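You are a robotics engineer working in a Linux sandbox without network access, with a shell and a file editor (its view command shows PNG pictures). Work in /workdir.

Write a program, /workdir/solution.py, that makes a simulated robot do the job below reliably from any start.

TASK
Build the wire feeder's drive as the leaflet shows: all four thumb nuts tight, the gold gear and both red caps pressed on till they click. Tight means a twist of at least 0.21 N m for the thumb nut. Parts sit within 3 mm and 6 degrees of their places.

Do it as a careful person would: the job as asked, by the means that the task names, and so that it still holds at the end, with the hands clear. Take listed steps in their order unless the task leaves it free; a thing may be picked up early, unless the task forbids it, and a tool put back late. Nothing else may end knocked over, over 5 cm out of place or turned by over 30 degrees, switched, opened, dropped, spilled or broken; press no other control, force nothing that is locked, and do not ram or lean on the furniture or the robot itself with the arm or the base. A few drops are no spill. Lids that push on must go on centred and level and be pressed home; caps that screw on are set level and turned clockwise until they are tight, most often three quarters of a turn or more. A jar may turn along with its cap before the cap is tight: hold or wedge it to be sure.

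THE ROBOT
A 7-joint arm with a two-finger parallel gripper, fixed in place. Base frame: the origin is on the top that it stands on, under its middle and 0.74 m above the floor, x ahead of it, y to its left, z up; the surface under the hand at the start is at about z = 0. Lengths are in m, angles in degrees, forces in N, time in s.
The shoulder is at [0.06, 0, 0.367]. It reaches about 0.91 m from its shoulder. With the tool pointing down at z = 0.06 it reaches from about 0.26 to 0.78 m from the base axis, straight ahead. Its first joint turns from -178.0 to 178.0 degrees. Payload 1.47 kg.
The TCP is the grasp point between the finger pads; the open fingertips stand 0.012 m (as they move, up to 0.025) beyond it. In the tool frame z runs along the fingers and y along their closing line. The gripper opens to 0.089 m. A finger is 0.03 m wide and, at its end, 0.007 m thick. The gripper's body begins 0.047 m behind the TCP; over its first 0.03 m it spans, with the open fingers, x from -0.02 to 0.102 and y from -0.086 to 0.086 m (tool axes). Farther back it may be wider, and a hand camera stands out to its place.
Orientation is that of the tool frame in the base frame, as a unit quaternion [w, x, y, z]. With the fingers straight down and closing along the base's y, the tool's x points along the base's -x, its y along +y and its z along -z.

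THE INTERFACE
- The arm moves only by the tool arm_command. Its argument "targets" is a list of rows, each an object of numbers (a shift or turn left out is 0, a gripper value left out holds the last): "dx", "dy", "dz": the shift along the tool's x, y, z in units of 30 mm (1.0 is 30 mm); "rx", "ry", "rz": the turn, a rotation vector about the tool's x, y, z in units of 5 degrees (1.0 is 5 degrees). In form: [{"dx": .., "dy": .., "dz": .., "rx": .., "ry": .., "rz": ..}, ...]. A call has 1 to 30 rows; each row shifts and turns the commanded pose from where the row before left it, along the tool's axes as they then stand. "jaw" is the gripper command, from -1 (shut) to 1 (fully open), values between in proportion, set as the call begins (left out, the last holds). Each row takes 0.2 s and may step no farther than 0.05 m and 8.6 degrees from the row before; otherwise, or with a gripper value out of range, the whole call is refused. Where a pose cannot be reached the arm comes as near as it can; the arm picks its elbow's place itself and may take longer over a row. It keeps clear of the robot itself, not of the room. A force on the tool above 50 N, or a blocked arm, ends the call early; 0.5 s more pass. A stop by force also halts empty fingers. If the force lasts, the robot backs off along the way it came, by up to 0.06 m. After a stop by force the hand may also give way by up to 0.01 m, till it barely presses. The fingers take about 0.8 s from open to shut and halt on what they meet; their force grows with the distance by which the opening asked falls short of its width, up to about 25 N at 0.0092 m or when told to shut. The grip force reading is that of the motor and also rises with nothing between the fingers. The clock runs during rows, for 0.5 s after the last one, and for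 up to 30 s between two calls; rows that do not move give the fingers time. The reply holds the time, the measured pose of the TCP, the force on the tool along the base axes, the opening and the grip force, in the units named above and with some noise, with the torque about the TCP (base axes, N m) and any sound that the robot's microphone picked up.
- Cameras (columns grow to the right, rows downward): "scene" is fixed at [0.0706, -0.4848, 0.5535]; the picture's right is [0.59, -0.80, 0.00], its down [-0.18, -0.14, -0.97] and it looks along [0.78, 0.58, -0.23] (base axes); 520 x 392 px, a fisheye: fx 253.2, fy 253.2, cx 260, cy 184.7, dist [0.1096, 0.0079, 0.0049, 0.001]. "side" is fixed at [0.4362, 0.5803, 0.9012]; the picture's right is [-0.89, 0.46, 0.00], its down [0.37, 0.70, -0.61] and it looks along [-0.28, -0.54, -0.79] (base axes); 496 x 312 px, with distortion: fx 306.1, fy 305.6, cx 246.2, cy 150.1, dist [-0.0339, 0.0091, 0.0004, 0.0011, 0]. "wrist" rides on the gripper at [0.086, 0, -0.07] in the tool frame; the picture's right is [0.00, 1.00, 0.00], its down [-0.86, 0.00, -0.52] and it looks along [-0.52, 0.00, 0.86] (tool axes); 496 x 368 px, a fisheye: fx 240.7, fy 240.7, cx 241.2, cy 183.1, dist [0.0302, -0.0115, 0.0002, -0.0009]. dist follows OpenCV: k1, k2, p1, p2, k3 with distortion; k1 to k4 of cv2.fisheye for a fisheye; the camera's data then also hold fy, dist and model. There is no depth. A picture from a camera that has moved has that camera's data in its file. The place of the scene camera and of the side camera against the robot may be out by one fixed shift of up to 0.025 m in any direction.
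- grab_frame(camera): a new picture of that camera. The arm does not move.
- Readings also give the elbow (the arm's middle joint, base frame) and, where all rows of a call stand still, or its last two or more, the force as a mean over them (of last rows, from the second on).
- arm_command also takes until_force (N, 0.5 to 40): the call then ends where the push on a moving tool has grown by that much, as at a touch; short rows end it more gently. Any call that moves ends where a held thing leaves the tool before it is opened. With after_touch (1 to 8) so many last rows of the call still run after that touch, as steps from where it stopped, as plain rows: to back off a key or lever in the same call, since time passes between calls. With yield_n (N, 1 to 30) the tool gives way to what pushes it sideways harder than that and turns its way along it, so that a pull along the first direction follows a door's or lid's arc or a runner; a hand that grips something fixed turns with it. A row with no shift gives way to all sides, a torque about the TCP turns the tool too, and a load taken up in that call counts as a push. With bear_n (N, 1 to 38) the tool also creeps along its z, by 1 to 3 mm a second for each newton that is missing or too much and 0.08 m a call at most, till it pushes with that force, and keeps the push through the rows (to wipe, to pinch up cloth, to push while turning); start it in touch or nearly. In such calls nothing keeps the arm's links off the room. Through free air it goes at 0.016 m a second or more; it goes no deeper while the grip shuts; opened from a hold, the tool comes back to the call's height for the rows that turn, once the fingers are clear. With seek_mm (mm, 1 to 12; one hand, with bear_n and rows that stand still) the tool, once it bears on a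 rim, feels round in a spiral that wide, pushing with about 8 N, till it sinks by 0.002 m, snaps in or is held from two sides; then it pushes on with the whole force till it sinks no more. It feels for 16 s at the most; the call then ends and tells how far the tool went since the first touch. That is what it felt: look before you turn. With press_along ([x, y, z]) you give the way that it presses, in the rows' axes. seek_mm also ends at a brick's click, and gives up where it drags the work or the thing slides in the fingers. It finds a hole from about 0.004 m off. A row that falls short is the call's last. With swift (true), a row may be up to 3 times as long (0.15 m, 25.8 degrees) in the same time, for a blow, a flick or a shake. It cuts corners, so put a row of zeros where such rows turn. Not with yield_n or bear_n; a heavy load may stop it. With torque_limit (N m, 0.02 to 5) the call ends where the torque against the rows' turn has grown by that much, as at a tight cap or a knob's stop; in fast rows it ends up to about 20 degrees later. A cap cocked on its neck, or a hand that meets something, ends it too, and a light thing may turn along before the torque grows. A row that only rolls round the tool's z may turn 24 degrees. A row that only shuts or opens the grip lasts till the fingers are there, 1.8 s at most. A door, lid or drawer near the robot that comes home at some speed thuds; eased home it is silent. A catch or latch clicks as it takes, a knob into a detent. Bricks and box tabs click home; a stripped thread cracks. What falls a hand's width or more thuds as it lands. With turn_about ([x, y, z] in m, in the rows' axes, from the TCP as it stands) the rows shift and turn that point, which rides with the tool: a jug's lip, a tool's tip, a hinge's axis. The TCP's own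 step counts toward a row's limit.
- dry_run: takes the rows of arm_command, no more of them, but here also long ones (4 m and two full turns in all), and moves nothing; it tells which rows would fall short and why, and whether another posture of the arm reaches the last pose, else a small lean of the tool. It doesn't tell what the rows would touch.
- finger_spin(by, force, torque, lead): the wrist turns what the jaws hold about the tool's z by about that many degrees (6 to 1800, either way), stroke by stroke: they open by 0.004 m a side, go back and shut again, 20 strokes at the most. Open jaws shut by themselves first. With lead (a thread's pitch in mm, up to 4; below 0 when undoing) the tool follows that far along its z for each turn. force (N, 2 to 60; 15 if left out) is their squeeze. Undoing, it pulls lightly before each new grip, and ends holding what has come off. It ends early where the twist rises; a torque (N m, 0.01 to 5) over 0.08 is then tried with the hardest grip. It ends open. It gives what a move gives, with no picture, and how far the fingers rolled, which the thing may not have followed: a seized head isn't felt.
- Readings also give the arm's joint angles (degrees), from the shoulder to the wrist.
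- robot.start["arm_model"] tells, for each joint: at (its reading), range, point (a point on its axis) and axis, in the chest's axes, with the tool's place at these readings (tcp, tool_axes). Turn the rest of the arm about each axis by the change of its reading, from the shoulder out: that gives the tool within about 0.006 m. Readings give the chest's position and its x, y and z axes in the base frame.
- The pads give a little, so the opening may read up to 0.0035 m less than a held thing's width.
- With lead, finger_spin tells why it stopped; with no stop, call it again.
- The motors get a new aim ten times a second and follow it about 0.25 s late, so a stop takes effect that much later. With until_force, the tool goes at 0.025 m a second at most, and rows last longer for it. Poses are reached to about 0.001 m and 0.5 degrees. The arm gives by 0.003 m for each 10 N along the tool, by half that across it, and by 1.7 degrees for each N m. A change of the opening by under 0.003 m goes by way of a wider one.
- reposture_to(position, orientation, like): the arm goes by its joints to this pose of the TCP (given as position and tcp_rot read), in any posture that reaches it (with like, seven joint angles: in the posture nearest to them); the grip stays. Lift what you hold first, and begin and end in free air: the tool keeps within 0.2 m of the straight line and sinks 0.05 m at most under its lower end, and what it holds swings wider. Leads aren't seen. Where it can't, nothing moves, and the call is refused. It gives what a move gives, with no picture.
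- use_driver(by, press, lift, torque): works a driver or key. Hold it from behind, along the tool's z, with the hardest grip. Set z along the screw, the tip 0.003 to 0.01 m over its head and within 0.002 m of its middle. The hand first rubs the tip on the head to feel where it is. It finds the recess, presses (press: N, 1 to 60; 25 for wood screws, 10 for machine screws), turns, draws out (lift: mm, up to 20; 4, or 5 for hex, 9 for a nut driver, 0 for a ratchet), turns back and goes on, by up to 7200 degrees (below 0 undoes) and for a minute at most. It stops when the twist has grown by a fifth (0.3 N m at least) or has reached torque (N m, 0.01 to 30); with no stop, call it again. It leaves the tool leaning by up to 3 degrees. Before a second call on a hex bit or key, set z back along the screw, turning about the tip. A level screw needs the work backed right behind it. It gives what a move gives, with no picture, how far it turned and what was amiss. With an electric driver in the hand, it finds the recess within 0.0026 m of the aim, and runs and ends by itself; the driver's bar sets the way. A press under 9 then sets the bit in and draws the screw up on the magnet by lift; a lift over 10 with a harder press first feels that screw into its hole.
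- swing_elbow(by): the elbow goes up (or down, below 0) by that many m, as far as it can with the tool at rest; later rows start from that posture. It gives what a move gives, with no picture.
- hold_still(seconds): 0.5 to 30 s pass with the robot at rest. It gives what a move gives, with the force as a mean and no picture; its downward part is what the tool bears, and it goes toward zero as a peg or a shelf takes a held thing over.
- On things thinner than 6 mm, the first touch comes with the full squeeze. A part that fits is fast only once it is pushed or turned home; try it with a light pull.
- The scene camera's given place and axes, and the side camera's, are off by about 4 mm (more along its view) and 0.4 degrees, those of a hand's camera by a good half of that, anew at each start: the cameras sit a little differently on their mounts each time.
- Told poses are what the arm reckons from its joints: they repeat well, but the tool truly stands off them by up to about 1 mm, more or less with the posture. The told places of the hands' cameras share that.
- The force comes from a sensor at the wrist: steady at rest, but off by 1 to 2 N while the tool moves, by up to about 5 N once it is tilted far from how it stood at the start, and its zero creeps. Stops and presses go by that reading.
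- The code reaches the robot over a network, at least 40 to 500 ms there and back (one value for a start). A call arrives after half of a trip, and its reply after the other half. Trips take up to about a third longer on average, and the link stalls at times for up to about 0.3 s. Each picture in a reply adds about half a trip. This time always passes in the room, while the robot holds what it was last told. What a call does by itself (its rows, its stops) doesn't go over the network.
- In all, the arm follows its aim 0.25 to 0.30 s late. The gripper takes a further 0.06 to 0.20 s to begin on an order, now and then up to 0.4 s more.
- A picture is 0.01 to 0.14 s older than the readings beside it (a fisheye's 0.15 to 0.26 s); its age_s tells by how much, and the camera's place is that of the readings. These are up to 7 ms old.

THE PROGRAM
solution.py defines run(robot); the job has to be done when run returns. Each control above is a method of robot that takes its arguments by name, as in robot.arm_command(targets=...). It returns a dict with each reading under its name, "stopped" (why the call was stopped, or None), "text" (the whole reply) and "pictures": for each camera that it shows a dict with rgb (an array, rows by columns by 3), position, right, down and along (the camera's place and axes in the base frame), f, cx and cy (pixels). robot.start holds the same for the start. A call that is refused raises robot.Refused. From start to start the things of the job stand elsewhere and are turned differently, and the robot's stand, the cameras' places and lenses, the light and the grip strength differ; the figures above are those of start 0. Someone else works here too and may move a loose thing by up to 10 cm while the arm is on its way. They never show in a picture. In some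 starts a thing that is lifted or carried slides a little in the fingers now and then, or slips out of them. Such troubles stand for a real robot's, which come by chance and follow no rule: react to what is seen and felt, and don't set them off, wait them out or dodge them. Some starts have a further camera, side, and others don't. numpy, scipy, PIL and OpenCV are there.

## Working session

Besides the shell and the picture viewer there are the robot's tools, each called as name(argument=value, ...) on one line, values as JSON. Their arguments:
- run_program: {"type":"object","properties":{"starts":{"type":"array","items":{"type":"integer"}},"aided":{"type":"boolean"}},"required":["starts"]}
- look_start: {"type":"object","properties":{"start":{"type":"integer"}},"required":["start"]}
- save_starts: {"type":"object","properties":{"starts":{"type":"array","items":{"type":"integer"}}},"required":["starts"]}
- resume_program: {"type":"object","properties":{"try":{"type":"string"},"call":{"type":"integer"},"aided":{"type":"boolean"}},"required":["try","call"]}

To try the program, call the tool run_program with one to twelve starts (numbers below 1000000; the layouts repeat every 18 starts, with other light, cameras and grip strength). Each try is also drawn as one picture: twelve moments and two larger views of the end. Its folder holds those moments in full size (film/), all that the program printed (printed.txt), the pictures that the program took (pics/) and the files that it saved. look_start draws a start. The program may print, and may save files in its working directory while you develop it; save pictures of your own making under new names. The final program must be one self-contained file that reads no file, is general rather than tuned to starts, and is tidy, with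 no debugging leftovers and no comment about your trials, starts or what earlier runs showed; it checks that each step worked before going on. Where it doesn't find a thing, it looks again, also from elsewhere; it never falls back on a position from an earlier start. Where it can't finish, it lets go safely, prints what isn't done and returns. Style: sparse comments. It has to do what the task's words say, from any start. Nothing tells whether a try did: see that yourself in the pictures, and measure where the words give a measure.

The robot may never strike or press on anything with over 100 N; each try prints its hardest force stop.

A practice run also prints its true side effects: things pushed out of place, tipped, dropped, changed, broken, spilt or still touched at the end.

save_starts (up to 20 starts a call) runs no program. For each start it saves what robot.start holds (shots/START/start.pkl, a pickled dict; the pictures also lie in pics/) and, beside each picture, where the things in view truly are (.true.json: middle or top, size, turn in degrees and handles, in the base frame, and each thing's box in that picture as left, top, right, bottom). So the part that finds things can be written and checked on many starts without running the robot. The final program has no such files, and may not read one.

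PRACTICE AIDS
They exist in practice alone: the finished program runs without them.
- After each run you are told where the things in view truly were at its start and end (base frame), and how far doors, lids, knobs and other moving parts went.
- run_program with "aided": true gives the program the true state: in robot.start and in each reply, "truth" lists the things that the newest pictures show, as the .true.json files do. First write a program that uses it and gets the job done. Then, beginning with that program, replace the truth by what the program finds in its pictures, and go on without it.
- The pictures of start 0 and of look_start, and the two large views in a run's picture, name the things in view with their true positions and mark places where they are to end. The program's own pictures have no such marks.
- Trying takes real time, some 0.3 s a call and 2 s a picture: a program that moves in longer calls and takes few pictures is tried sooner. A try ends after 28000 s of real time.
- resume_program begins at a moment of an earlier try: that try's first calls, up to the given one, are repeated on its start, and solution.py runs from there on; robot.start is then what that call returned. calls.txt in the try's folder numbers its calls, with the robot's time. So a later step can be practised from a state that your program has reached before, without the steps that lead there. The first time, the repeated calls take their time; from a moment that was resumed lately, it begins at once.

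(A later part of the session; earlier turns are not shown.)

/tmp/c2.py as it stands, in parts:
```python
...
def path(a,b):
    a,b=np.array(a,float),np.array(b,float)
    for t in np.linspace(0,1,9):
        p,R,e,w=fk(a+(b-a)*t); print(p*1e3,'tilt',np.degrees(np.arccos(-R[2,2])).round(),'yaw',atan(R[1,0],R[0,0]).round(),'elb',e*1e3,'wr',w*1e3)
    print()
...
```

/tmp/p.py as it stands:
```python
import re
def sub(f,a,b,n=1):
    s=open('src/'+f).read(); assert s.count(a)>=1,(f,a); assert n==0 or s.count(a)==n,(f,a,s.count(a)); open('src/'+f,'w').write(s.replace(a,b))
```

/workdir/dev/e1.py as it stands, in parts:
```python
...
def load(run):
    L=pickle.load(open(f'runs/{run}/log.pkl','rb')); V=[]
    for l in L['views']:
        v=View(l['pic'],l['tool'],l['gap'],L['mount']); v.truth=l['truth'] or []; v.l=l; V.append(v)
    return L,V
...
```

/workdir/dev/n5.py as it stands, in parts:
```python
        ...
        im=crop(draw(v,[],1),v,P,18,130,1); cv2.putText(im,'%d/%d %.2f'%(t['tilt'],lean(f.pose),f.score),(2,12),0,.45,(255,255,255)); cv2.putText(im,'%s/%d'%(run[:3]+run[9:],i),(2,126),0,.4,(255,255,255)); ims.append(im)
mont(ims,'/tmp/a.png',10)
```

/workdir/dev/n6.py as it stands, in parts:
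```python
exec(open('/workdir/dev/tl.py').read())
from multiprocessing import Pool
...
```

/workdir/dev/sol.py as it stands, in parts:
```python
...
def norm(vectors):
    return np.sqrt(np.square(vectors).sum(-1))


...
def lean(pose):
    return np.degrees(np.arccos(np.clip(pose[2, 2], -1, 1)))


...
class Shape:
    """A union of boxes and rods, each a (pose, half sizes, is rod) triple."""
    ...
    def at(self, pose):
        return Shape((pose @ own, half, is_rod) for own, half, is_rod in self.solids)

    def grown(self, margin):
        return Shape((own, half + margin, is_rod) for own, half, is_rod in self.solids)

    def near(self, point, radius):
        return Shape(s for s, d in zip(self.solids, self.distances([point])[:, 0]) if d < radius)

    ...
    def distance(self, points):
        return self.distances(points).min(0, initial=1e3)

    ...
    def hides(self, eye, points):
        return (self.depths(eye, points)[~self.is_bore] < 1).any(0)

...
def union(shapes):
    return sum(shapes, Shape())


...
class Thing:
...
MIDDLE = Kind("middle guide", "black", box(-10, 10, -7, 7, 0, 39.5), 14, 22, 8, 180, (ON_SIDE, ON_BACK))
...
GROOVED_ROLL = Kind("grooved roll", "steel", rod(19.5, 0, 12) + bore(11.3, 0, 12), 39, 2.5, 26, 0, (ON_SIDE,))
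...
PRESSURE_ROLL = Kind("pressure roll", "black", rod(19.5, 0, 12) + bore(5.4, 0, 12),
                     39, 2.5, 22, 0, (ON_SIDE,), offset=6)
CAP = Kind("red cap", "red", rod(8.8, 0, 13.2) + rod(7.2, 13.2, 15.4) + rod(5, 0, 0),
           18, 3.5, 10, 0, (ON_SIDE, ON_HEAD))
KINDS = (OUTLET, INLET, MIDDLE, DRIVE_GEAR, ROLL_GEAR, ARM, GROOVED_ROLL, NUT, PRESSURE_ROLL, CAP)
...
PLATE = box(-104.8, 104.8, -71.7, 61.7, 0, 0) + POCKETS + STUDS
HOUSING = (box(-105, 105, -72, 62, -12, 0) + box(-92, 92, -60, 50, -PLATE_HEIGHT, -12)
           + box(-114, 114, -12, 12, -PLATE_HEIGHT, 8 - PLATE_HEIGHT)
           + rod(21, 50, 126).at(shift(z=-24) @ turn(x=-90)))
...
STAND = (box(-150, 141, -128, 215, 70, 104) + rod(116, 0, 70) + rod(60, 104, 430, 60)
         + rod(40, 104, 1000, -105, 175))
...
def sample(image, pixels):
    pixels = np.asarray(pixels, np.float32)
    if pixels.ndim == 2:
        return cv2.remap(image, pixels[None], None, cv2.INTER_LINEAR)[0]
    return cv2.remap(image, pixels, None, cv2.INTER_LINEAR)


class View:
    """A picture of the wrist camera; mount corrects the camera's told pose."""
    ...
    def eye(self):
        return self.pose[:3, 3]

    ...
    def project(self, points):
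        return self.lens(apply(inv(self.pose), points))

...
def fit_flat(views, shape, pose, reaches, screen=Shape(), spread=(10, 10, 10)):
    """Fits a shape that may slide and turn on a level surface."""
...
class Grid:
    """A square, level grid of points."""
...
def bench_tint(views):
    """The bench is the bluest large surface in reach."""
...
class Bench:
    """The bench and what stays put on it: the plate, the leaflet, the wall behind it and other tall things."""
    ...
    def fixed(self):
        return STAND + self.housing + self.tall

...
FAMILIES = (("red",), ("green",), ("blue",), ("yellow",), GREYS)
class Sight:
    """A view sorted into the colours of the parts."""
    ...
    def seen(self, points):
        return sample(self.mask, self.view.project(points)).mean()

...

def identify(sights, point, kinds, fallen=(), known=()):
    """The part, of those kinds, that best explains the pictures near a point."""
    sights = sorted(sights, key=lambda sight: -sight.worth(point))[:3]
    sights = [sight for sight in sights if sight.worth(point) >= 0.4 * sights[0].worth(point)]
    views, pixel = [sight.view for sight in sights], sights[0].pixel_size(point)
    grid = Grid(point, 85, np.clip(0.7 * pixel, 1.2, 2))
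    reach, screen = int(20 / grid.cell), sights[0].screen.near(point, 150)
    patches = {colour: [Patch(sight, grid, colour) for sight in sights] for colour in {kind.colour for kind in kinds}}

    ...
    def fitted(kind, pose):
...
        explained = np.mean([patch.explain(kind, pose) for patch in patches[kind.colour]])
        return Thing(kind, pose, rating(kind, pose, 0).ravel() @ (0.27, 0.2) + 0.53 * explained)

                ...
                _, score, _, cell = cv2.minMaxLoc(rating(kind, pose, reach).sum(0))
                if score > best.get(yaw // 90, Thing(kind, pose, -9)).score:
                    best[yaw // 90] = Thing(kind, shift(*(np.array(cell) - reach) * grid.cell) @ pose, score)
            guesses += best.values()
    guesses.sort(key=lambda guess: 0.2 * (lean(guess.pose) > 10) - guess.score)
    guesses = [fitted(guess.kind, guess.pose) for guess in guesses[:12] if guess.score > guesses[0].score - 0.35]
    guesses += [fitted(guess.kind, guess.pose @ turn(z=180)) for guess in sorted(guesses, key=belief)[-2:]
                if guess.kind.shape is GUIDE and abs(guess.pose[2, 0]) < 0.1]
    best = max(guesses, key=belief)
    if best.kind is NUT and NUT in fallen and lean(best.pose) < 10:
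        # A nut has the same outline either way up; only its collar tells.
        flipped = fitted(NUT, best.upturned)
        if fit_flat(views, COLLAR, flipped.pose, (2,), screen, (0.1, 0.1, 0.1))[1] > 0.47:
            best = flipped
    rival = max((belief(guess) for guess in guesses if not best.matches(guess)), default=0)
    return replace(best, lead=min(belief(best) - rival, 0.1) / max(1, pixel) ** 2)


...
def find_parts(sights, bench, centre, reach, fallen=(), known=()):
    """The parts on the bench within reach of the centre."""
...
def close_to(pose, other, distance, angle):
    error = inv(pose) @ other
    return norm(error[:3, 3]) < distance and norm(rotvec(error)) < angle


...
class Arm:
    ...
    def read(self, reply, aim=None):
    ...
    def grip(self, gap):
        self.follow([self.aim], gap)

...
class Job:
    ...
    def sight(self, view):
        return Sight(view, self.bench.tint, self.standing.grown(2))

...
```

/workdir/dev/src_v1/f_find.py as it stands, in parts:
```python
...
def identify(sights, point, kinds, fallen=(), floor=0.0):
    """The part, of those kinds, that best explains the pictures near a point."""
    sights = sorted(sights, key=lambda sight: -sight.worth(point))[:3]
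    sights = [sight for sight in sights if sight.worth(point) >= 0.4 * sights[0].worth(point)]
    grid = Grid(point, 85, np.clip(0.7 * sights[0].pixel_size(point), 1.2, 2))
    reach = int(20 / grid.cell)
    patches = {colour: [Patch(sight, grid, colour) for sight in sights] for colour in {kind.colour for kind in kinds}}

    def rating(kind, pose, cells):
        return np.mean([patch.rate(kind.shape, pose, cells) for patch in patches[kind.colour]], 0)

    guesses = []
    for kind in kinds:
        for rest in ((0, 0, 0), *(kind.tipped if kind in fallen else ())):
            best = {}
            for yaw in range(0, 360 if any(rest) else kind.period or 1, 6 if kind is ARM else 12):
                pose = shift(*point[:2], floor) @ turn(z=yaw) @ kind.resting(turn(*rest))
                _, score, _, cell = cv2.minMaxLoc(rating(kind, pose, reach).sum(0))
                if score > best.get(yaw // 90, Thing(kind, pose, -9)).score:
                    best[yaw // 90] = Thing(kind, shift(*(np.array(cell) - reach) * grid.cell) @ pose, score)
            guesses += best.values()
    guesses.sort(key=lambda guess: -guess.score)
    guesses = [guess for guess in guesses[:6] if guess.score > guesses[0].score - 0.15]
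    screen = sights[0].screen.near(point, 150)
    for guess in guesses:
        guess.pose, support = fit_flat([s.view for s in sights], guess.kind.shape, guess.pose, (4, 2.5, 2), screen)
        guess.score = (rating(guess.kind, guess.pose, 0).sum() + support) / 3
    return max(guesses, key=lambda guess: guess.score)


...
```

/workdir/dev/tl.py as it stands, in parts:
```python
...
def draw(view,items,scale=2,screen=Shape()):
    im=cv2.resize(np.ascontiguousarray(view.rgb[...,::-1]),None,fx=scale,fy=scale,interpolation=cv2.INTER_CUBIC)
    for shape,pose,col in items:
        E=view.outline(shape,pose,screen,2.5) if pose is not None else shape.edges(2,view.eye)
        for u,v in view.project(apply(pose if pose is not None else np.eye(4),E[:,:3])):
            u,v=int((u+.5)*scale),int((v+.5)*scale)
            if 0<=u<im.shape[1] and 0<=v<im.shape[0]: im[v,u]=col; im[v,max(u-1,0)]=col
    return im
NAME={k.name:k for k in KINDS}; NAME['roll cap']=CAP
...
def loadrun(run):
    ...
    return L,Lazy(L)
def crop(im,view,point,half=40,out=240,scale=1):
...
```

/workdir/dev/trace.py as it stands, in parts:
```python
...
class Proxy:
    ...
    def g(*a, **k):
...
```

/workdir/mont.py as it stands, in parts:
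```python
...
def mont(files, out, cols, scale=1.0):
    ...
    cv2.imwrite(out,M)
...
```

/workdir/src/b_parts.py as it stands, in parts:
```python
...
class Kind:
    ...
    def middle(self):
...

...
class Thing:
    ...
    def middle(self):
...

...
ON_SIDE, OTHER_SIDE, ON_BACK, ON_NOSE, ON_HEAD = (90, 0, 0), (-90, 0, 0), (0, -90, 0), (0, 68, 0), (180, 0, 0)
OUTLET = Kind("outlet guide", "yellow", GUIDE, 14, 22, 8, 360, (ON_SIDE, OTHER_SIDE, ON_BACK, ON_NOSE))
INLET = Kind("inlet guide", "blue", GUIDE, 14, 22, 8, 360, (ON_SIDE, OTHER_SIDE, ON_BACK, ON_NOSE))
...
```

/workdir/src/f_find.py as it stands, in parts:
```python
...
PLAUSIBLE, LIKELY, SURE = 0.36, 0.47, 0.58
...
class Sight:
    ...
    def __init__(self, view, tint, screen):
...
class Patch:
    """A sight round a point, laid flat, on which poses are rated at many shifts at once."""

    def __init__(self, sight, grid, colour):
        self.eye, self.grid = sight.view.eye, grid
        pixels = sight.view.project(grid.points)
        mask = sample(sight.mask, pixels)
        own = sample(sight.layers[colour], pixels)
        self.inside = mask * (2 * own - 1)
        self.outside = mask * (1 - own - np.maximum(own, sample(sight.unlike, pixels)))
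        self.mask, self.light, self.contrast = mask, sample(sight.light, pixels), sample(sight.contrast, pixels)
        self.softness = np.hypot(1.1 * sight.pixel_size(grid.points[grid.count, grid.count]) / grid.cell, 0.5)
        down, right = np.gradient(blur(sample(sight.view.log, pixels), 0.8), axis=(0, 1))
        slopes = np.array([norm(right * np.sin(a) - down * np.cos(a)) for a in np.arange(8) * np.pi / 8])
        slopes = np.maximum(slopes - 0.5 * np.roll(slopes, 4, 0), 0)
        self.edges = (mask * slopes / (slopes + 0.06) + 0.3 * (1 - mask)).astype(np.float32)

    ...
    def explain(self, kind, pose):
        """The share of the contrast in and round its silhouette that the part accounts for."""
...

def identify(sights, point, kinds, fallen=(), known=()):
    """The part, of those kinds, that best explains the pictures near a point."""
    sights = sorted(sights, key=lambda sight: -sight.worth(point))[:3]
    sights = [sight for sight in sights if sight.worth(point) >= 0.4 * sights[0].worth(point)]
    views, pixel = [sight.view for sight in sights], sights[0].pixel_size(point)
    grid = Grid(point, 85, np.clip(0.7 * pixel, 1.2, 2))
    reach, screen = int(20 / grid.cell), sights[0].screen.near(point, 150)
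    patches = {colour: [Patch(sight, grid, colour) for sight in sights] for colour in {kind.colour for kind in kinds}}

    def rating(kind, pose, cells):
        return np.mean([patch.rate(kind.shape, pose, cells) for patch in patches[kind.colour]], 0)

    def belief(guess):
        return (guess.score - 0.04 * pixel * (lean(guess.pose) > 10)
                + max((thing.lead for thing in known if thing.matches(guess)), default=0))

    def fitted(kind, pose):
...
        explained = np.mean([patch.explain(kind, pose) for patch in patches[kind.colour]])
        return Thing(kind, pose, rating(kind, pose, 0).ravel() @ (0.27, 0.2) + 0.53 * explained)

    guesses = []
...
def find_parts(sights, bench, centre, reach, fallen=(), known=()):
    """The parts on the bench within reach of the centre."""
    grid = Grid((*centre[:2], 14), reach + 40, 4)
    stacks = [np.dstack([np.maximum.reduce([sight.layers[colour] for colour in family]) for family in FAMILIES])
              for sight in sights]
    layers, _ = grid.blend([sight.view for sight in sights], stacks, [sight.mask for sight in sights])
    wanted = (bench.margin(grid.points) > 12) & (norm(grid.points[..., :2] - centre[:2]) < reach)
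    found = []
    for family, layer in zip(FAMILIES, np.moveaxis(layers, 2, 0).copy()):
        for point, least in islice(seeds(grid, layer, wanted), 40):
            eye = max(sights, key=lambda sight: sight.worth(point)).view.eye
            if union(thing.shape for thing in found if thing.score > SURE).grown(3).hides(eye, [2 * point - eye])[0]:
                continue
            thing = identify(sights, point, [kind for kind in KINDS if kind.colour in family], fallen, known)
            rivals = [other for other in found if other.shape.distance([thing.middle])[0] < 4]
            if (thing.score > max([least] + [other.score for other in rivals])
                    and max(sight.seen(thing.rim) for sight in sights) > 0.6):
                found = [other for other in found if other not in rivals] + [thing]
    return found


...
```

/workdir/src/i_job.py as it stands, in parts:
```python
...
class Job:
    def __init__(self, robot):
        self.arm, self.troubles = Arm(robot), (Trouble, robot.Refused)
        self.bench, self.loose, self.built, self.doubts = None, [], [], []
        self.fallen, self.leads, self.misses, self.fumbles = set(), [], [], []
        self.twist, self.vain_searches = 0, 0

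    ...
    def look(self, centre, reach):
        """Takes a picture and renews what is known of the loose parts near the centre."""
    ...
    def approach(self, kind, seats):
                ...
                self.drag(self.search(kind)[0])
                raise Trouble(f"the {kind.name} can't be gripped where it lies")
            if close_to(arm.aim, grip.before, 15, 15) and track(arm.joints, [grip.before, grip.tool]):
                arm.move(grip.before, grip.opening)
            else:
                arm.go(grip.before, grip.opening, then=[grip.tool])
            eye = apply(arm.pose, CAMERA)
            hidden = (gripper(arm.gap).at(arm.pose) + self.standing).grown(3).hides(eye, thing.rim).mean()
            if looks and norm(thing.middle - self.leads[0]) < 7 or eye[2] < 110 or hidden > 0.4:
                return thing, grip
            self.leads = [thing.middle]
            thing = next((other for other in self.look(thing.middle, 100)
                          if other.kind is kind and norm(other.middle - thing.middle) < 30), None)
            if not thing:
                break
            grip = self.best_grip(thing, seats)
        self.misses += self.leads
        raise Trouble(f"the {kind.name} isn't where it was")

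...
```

```bash
cd /workdir; cat > dev/n7.py <<'E'
exec(open('/workdir/dev/tl.py').read())
import os
from collections import Counter
out=[];C=Counter();rng=np.random.default_rng(0)
for run in sorted(glob.glob('runs/0[1234]*'),reverse=True):
    run=os.path.basename(run)
    try: L,V=loadrun(run); L['views'][0]['tool']; L['plate'][0]
    except Exception as e: continue
    tint=None; N=Counter()
    for i,l in enumerate(L['views']):
        if i<12 or l.get('load'): continue
        for t in l['truth'] or []:
            if t['name'] not in NAME or not 0<t['centre'][2]<0.025: continue
            P=1000*np.array(t['centre']); d=norm(1000*np.array(l['pic']['position'])-P)
            if d>350 or norm(l['tool'][:2,3]-P[:2])>110: continue
            up=t.get('tilt',0)<5; key=(t['name'],up,tuple((P/20).round()))
            if up and (rng.random()>0.12 and run<'04' or C[t['name'],up]>=45) or N[key]>=2+(not up): continue
            if HOUSING.at(L['plate']).distance([P])[0]<25: continue
            if tint is None:
                try: tint=bench_tint(V[:9])
                except Exception: continue
            N[key]+=1; out.append((run,i,l,L['mount'],tint,L['plate'],t)); C[t['name'],up]+=1
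print(sorted(C.items())); pickle.dump(out,open('dev/fallen.pkl','wb'))
E
time OPENBLAS_NUM_THREADS=1 python3 dev/n7.py
cat > dev/n8.py <<'E'
exec(open('/workdir/dev/tl.py').read())
import sol,inspect
from multiprocessing import Pool
src=inspect.getsource(sol.identify)
src=src.replace("pose, _ = fit_flat","pose, support = fit_flat").replace("+ 0.53 * explained)","+ 0.53 * explained, support)").replace("    best = max(guesses, key=belief)\n","    return pixel, guesses\n").replace('def identify','def allguesses')
exec(src)
def one(o):
    run,i,l,m,tint,plate,t=o
    v=View(l['pic'],l['tool'],l['gap'],m); s=Sight(v,tint,STAND+(PLATE+HOUSING).at(plate).grown(2)); P=1000*np.array(t['centre']); k=NAME[t['name']]
    if s.seen(Grid(P,20,5).points)<.95: return None
    fam=next(f for f in FAMILIES if k.colour in f)
    px,G=allguesses([s],np.r_[P[:2]+(3,-2),14],[x for x in KINDS if x.colour in fam],{k})
    tilt=t.get('tilt',0)
    if k in (GROOVED_ROLL,PRESSURE_ROLL,MIDDLE) and tilt>170: tilt=0
    return (run[:3]+'_'+run[9:]+'/%d'%i,k.name,tilt,px,np.array([(g.kind is k and abs(lean(g.pose)-tilt)<15 and norm(g.middle-P)<7,g.kind is k,lean(g.pose),g.score,g.lead) for g in G]))
with Pool(2) as P: D=[d for d in P.map(one,pickle.load(open('dev/fallen.pkl','rb')),4) if d]
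pickle.dump(D,open('/tmp/G.pkl','wb'))
E
time OPENBLAS_NUM_THREADS=1 python3 dev/n8.py
cat > /tmp/b.py <<'E'
import pickle,numpy as np
from collections import Counter
D=pickle.load(open('/tmp/G.pkl','rb')); names=sorted({d[1] for d in D})
print([n[:9] for n in names]); print('n',[(sum(d[1]==n and d[2]<5 for d in D),sum(d[1]==n and d[2]>=5 for d in D)) for n in names])
print('absent',[sum(d[1]==n and not d[4][:,0].any() for d in D) for n in names])
for w,b in ((0,.04),(0,.02),(0,0),(.15,.04),(.15,.02),(.3,.04),(.3,.02),(.3,0),(.5,.03)):
    C=Counter()
    for tag,n,tilt,px,G in D:
        bel=G[:,3]+w*G[:,4]-b*px*(G[:,2]>10)
        if G[:,0].any() and not G[bel.argmax(),0]: C[n,tilt>=5]+=1
    print(w,b,[(C[n,False],C[n,True]) for n in names])
E
python3 /tmp/b.py
```

```text
[(('drive gear', False), 3), (('drive gear', True), 41), (('grooved roll', False), 3), (('grooved roll', True), 45), (('inlet guide', False), 10), (('inlet guide', True), 45), (('middle guide', False), 18), (('middle guide', True), 34), (('outlet guide', False), 42), (('outlet guide', True), 31), (('pressure arm', False), 11), (('pressure arm', True), 45), (('pressure roll', False), 8), (('pressure roll', True), 45), (('roll cap', False), 23), (('roll cap', True), 45), (('roll gear', False), 12), (('roll gear', True), 45), (('thumb nut', False), 44), (('thumb nut', True), 45)]
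['drive gea', 'grooved r', 'inlet gui', 'middle gu', 'outlet gu', 'pressure ', 'pressure ', 'red cap', 'roll gear', 'thumb nut']
n [(40, 3), (36, 0), (42, 9), (31, 16), (31, 42), (35, 9), (44, 0), (44, 23), (40, 12), (41, 42)]
absent [0, 0, 0, 0, 3, 0, 0, 0, 4, 0]
0 0.04 [(1, 0), (0, 0), (0, 1), (0, 0), (0, 3), (0, 0), (0, 0), (1, 9), (0, 0), (0, 23)]
0 0.02 [(5, 0), (0, 0), (0, 1), (0, 0), (0, 3), (0, 0), (0, 0), (1, 2), (0, 0), (0, 22)]
0 0 [(10, 0), (0, 0), (0, 1), (0, 0), (0, 3), (0, 0), (0, 0), (4, 0), (1, 0), (0, 20)]
0.15 0.04 [(3, 0), (0, 0), (0, 1), (0, 0), (0, 3), (0, 1), (0, 0), (0, 3), (0, 0), (0, 21)]
0.15 0.02 [(4, 0), (0, 0), (0, 1), (0, 0), (0, 3), (0, 1), (0, 0), (1, 2), (0, 0), (0, 18)]
0.3 0.04 [(3, 0), (0, 0), (0, 1), (0, 0), (0, 3), (0, 2), (0, 0), (0, 2), (0, 0), (0, 18)]
0.3 0.02 [(4, 0), (0, 0), (0, 1), (0, 0), (1, 3), (0, 2), (0, 0), (1, 1), (0, 0), (0, 16)]
0.3 0 [(5, 0), (0, 0), (0, 1), (0, 0), (1, 3), (0, 2), (0, 0), (2, 0), (1, 0), (0, 13)]
0.5 0.03 [(4, 0), (0, 0), (0, 1), (0, 0), (1, 3), (0, 2), (0, 0), (1, 1), (0, 0), (0, 14)]
real	1m17.125s
user	1m7.881s
sys	0m7.891s

real	1m43.809s
user	3m15.511s
sys	0m7.886s
```

```bash
cd /workdir; cat > /tmp/e.py <<'E'
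exec(open('/tmp/p.py').read())
sub('f_find.py','''        pose, _ = fit_flat(views, kind.shape, pose, (3, 2, 2), screen)
        explained = np.mean([patch.explain(kind, pose) for patch in patches[kind.colour]])
        return Thing(kind, pose, rating(kind, pose, 0).ravel() @ (0.27, 0.2) + 0.53 * explained)
''','''        pose, support = fit_flat(views, kind.shape, pose, (3, 2, 2), screen)
        explained = np.mean([patch.explain(kind, pose) for patch in patches[kind.colour]])
        score = rating(kind, pose, 0).ravel() @ (0.27, 0.2) + 0.53 * explained
        return Thing(kind, pose, score + 0.3 * (support - 0.6) * (kind is CAP))
''')
E
python3 /tmp/e.py; ./build.sh; cat > dev/n9.py <<'E'
exec(open('/workdir/dev/tl.py').read())
from multiprocessing import Pool
def one(o):
    run,i,l,m,tint,plate,t=o
    v=View(l['pic'],l['tool'],l['gap'],m); s=Sight(v,tint,STAND+(PLATE+HOUSING).at(plate).grown(2)); P=1000*np.array(t['centre']); k=NAME[t['name']]
    if s.seen(Grid(P,20,5).points)<.95: return None
    fam=next(f for f in FAMILIES if k.colour in f)
    g=identify([s],np.r_[P[:2]+(3,-2),14],[x for x in KINDS if x.colour in fam],{k})
    tilt=t.get('tilt',0)
    if k in (GROOVED_ROLL,PRESSURE_ROLL,MIDDLE) and tilt>170: tilt=0
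    if g.kind is k and abs(lean(g.pose)-tilt)<15 and norm(g.middle-P)<7: return (k.name,g.score)
    im=crop(draw(v,[(g.kind.shape,g.pose,(255,0,255))],2),v,P,35,180,2); cv2.putText(im,'%d/%d %.2f %s'%(tilt,lean(g.pose),g.score,g.kind.name[:7]),(2,12),0,.45,(255,255,255)); cv2.putText(im,'%s/%d'%(run[:4]+run[9:],i),(2,176),0,.4,(255,255,255)); return im
with Pool(2) as P: D=[d for d in P.map(one,pickle.load(open('dev/fallen.pkl','rb')),4) if d is not None]
print(len(D),np.percentile([d[1] for d in D if isinstance(d,tuple) and d[0]=='red cap'],[0,10,50,90,100]))
mont([d for d in D if not isinstance(d,tuple)],'/tmp/a.png',7)
E
time OPENBLAS_NUM_THREADS=1 python3 dev/n9.py
```

```text
540 [0.69 0.81 0.87 0.9  0.92]
real	1m49.852s
user	3m23.816s
sys	0m9.401s
```

View /tmp/a.png

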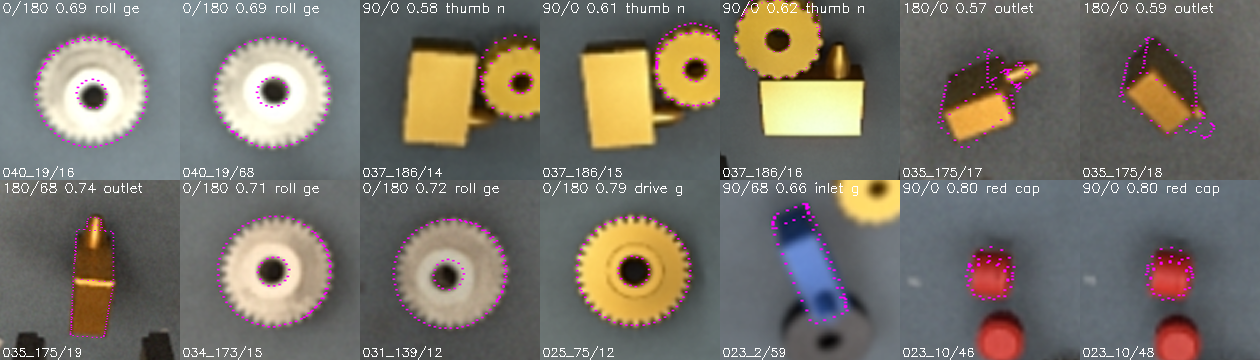

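```bash
cd /workdir; cat > /tmp/e.py <<'E'
exec(open('/tmp/p.py').read())
sub('b_parts.py','''(ON_SIDE, OTHER_SIDE, ON_BACK, ON_NOSE))''','''(ON_SIDE, OTHER_SIDE, ON_BACK, ON_NOSE, ON_HEAD))''',2)
sub('i_job.py','''            thing = next((other for other in self.look(thing.middle, 100)
                          if other.kind is kind and norm(other.middle - thing.middle) < 30), None)
            if not thing:
                break
''','''            thing = next((other for other in self.look(thing.middle, 100)
                          if other.kind is kind and norm(other.middle - thing.middle) < 30), None)
            if not thing:
                self.blind_spots.append(grip.before)
                break
''')
sub('i_job.py','''            if looks and norm(thing.middle - self.leads[0]) < 7 or eye[2] < 110 or hidden > 0.4:
                return thing, grip
''','''            blind = eye[2] < 110 or hidden > 0.4 or sum(close_to(arm.aim, spot, 10, 180) for spot in self.blind_spots) > 1
            if blind or looks and norm(thing.middle - self.leads[0]) < 7:
                return thing, grip
''')
sub('i_job.py','''self.fallen, self.leads, self.misses, self.fumbles = set(), [], [], []''','''self.fallen, self.leads, self.misses, self.fumbles, self.blind_spots = set(), [], [], [], []''')
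E
python3 /tmp/e.py; ./build.sh; time OPENBLAS_NUM_THREADS=1 python3 dev/n9.py; cat > /tmp/a.py <<'E'
exec(open('/workdir/dev/tl.py').read())
L,V=loadrun('037_start186')
B=Bench(V[:9]); B.plate=L['plate']
P=np.array([344,-79,7.])
for i in (14,15,16,17,19,20):
    v=V[i]; s=Sight(v,B.tint,B.fixed.grown(2))
    F=find_parts([s],B,P,60,{OUTLET})
    print(i,[(f.kind.name,f.middle.round().tolist(),round(float(f.score),2),round(lean(f.pose))) for f in F])
E
OPENBLAS_NUM_THREADS=1 python3 /tmp/a.py
```

```text
540 [0.69 0.81 0.87 0.9  0.92]
14 [('thumb nut', [368.0, -92.0, 8.0], 0.58, 0), ('outlet guide', [344.0, -81.0, 7.0], 0.56, 90)]
15 [('thumb nut', [368.0, -92.0, 8.0], 0.6, 0), ('outlet guide', [336.0, -71.0, 7.0], 0.54, 90)]
16 [('thumb nut', [368.0, -92.0, 8.0], 0.62, 0)]
17 [('outlet guide', [344.0, -80.0, 7.0], 0.5, 90), ('thumb nut', [368.0, -92.0, 8.0], 0.6, 0)]
19 [('thumb nut', [368.0, -92.0, 8.0], 0.63, 0)]
20 [('thumb nut', [368.0, -92.0, 8.0], 0.57, 0), ('outlet guide', [342.0, -78.0, 13.0], 0.51, 68)]
real	1m58.248s
user	3m42.481s
sys	0m9.204s
```

View /tmp/a.png

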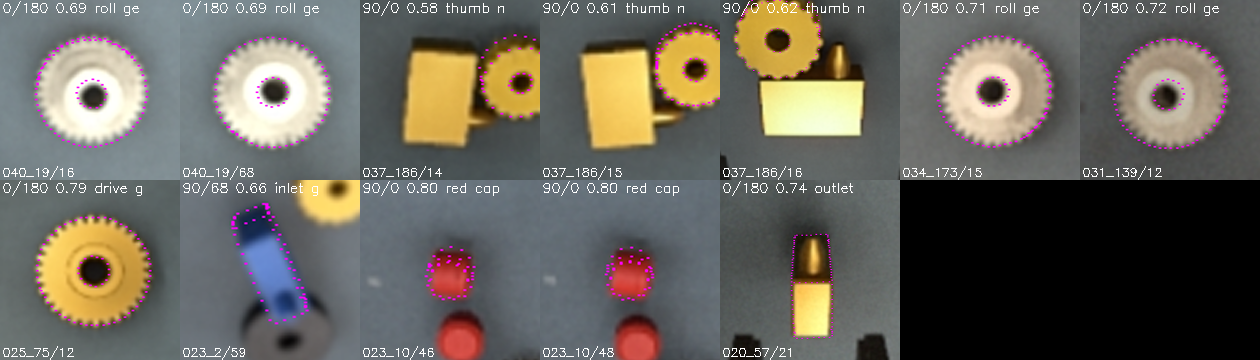

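```bash
cd /workdir; cat > /tmp/e.py <<'E'
exec(open('/tmp/p.py').read())
sub('f_find.py','''    def __init__(self, sight, grid, colour):
        self.eye, self.grid = sight.view.eye, grid
        pixels = sight.view.project(grid.points)
        mask = sample(sight.mask, pixels)
''','''    def __init__(self, sight, grid, colour, neighbours=Shape()):
        self.eye, self.grid = sight.view.eye, grid
        pixels = sight.view.project(grid.points)
        mask = sample(sight.mask, pixels)
        mask.flat[neighbours.hides(self.eye, 2 * grid.points.reshape(-1, 3) - self.eye)] = 0
''')
sub('f_find.py','''def identify(sights, point, kinds, fallen=(), known=()):''','''def identify(sights, point, kinds, fallen, known, neighbours):''')
sub('f_find.py','''sights[0].screen.near(point, 150)
    patches = {colour: [Patch(sight, grid, colour) for sight in sights] for colour in {kind.colour for kind in kinds}}
''','''sights[0].screen.near(point, 150) + neighbours
    patches = {colour: [Patch(sight, grid, colour, neighbours) for sight in sights]
               for colour in {kind.colour for kind in kinds}}
''')
sub('f_find.py','''            if union(thing.shape for thing in found if thing.score > SURE).grown(3).hides(eye, [2 * point - eye])[0]:
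                continue
            thing = identify(sights, point, [kind for kind in KINDS if kind.colour in family], fallen, known)
''','''            neighbours = union(thing.shape for thing in found if thing.score > SURE).near(point, 70).grown(1)
            if neighbours.grown(2).hides(eye, [2 * point - eye])[0]:
                continue
            thing = identify(sights, point, kinds, fallen, known, neighbours)
''')
sub('f_find.py','''        for point, least in islice(seeds''','''        kinds = [kind for kind in KINDS if kind.colour in family]
        for point, least in islice(seeds''')
E
python3 /tmp/e.py; ./build.sh; OPENBLAS_NUM_THREADS=1 python3 /tmp/a.py; cp /tmp/reg.txt /tmp/reg_old.txt; time OPENBLAS_NUM_THREADS=1 python3 dev/reg.py; diff <(cut -d']' -f1 /tmp/reg_old.txt|sort) <(cut -d']' -f1 /tmp/reg.txt|sort) | grep '^[<>]' | head -60
```

```text
14 [('thumb nut', [368.0, -92.0, 8.0], 0.58, 0), ('outlet guide', [344.0, -81.0, 7.0], 0.68, 90)]
15 [('thumb nut', [368.0, -92.0, 8.0], 0.6, 0), ('outlet guide', [344.0, -81.0, 7.0], 0.66, 90)]
16 [('thumb nut', [368.0, -92.0, 8.0], 0.62, 0), ('outlet guide', [345.0, -81.0, 7.0], 0.57, 90)]
17 [('thumb nut', [368.0, -92.0, 8.0], 0.6, 0), ('outlet guide', [345.0, -80.0, 7.0], 0.7, 90)]
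19 [('thumb nut', [368.0, -92.0, 8.0], 0.63, 0), ('outlet guide', [345.0, -81.0, 7.0], 0.57, 90)]
20 [('thumb nut', [368.0, -92.0, 8.0], 0.57, 0), ('outlet guide', [342.0, -78.0, 13.0], 0.51, 68)]
Counter({'ok': 1426, ('EXTRA', False): 215, ('EXTRA', True): 52, ('POSE', False): 4}) survey 7.4 s look 0.71 s
> POSE 132/13 outlet guide 11 0.77 0.04
> POSE 139/17 inlet guide 11 0.75 0.03
> POSE 151/16 outlet guide 13 0.7 0.01
real	7m37.454s
user	14m0.823s
sys	0m33.631s
```

```bash
cd /workdir; cat > /tmp/e.py <<'E'
exec(open('/tmp/p.py').read())
sub('f_find.py','''guess.score - 0.04 * pixel * (lean(guess.pose) > 10)
''','''guess.score - 0.04 * pixel * (lean(guess.pose) > 10) - 0.05 * (lean(guess.pose) > 170)
''')
E
python3 /tmp/e.py; sed -i 's/,{k})$/,{k},(),Shape())/' dev/n9.py; ./build.sh dev/stress.py; time OPENBLAS_NUM_THREADS=1 python3 dev/n9.py
```

```text
540 [0.69 0.81 0.87 0.9  0.92]
real	1m51.551s
user	3m30.823s
sys	0m8.076s
```

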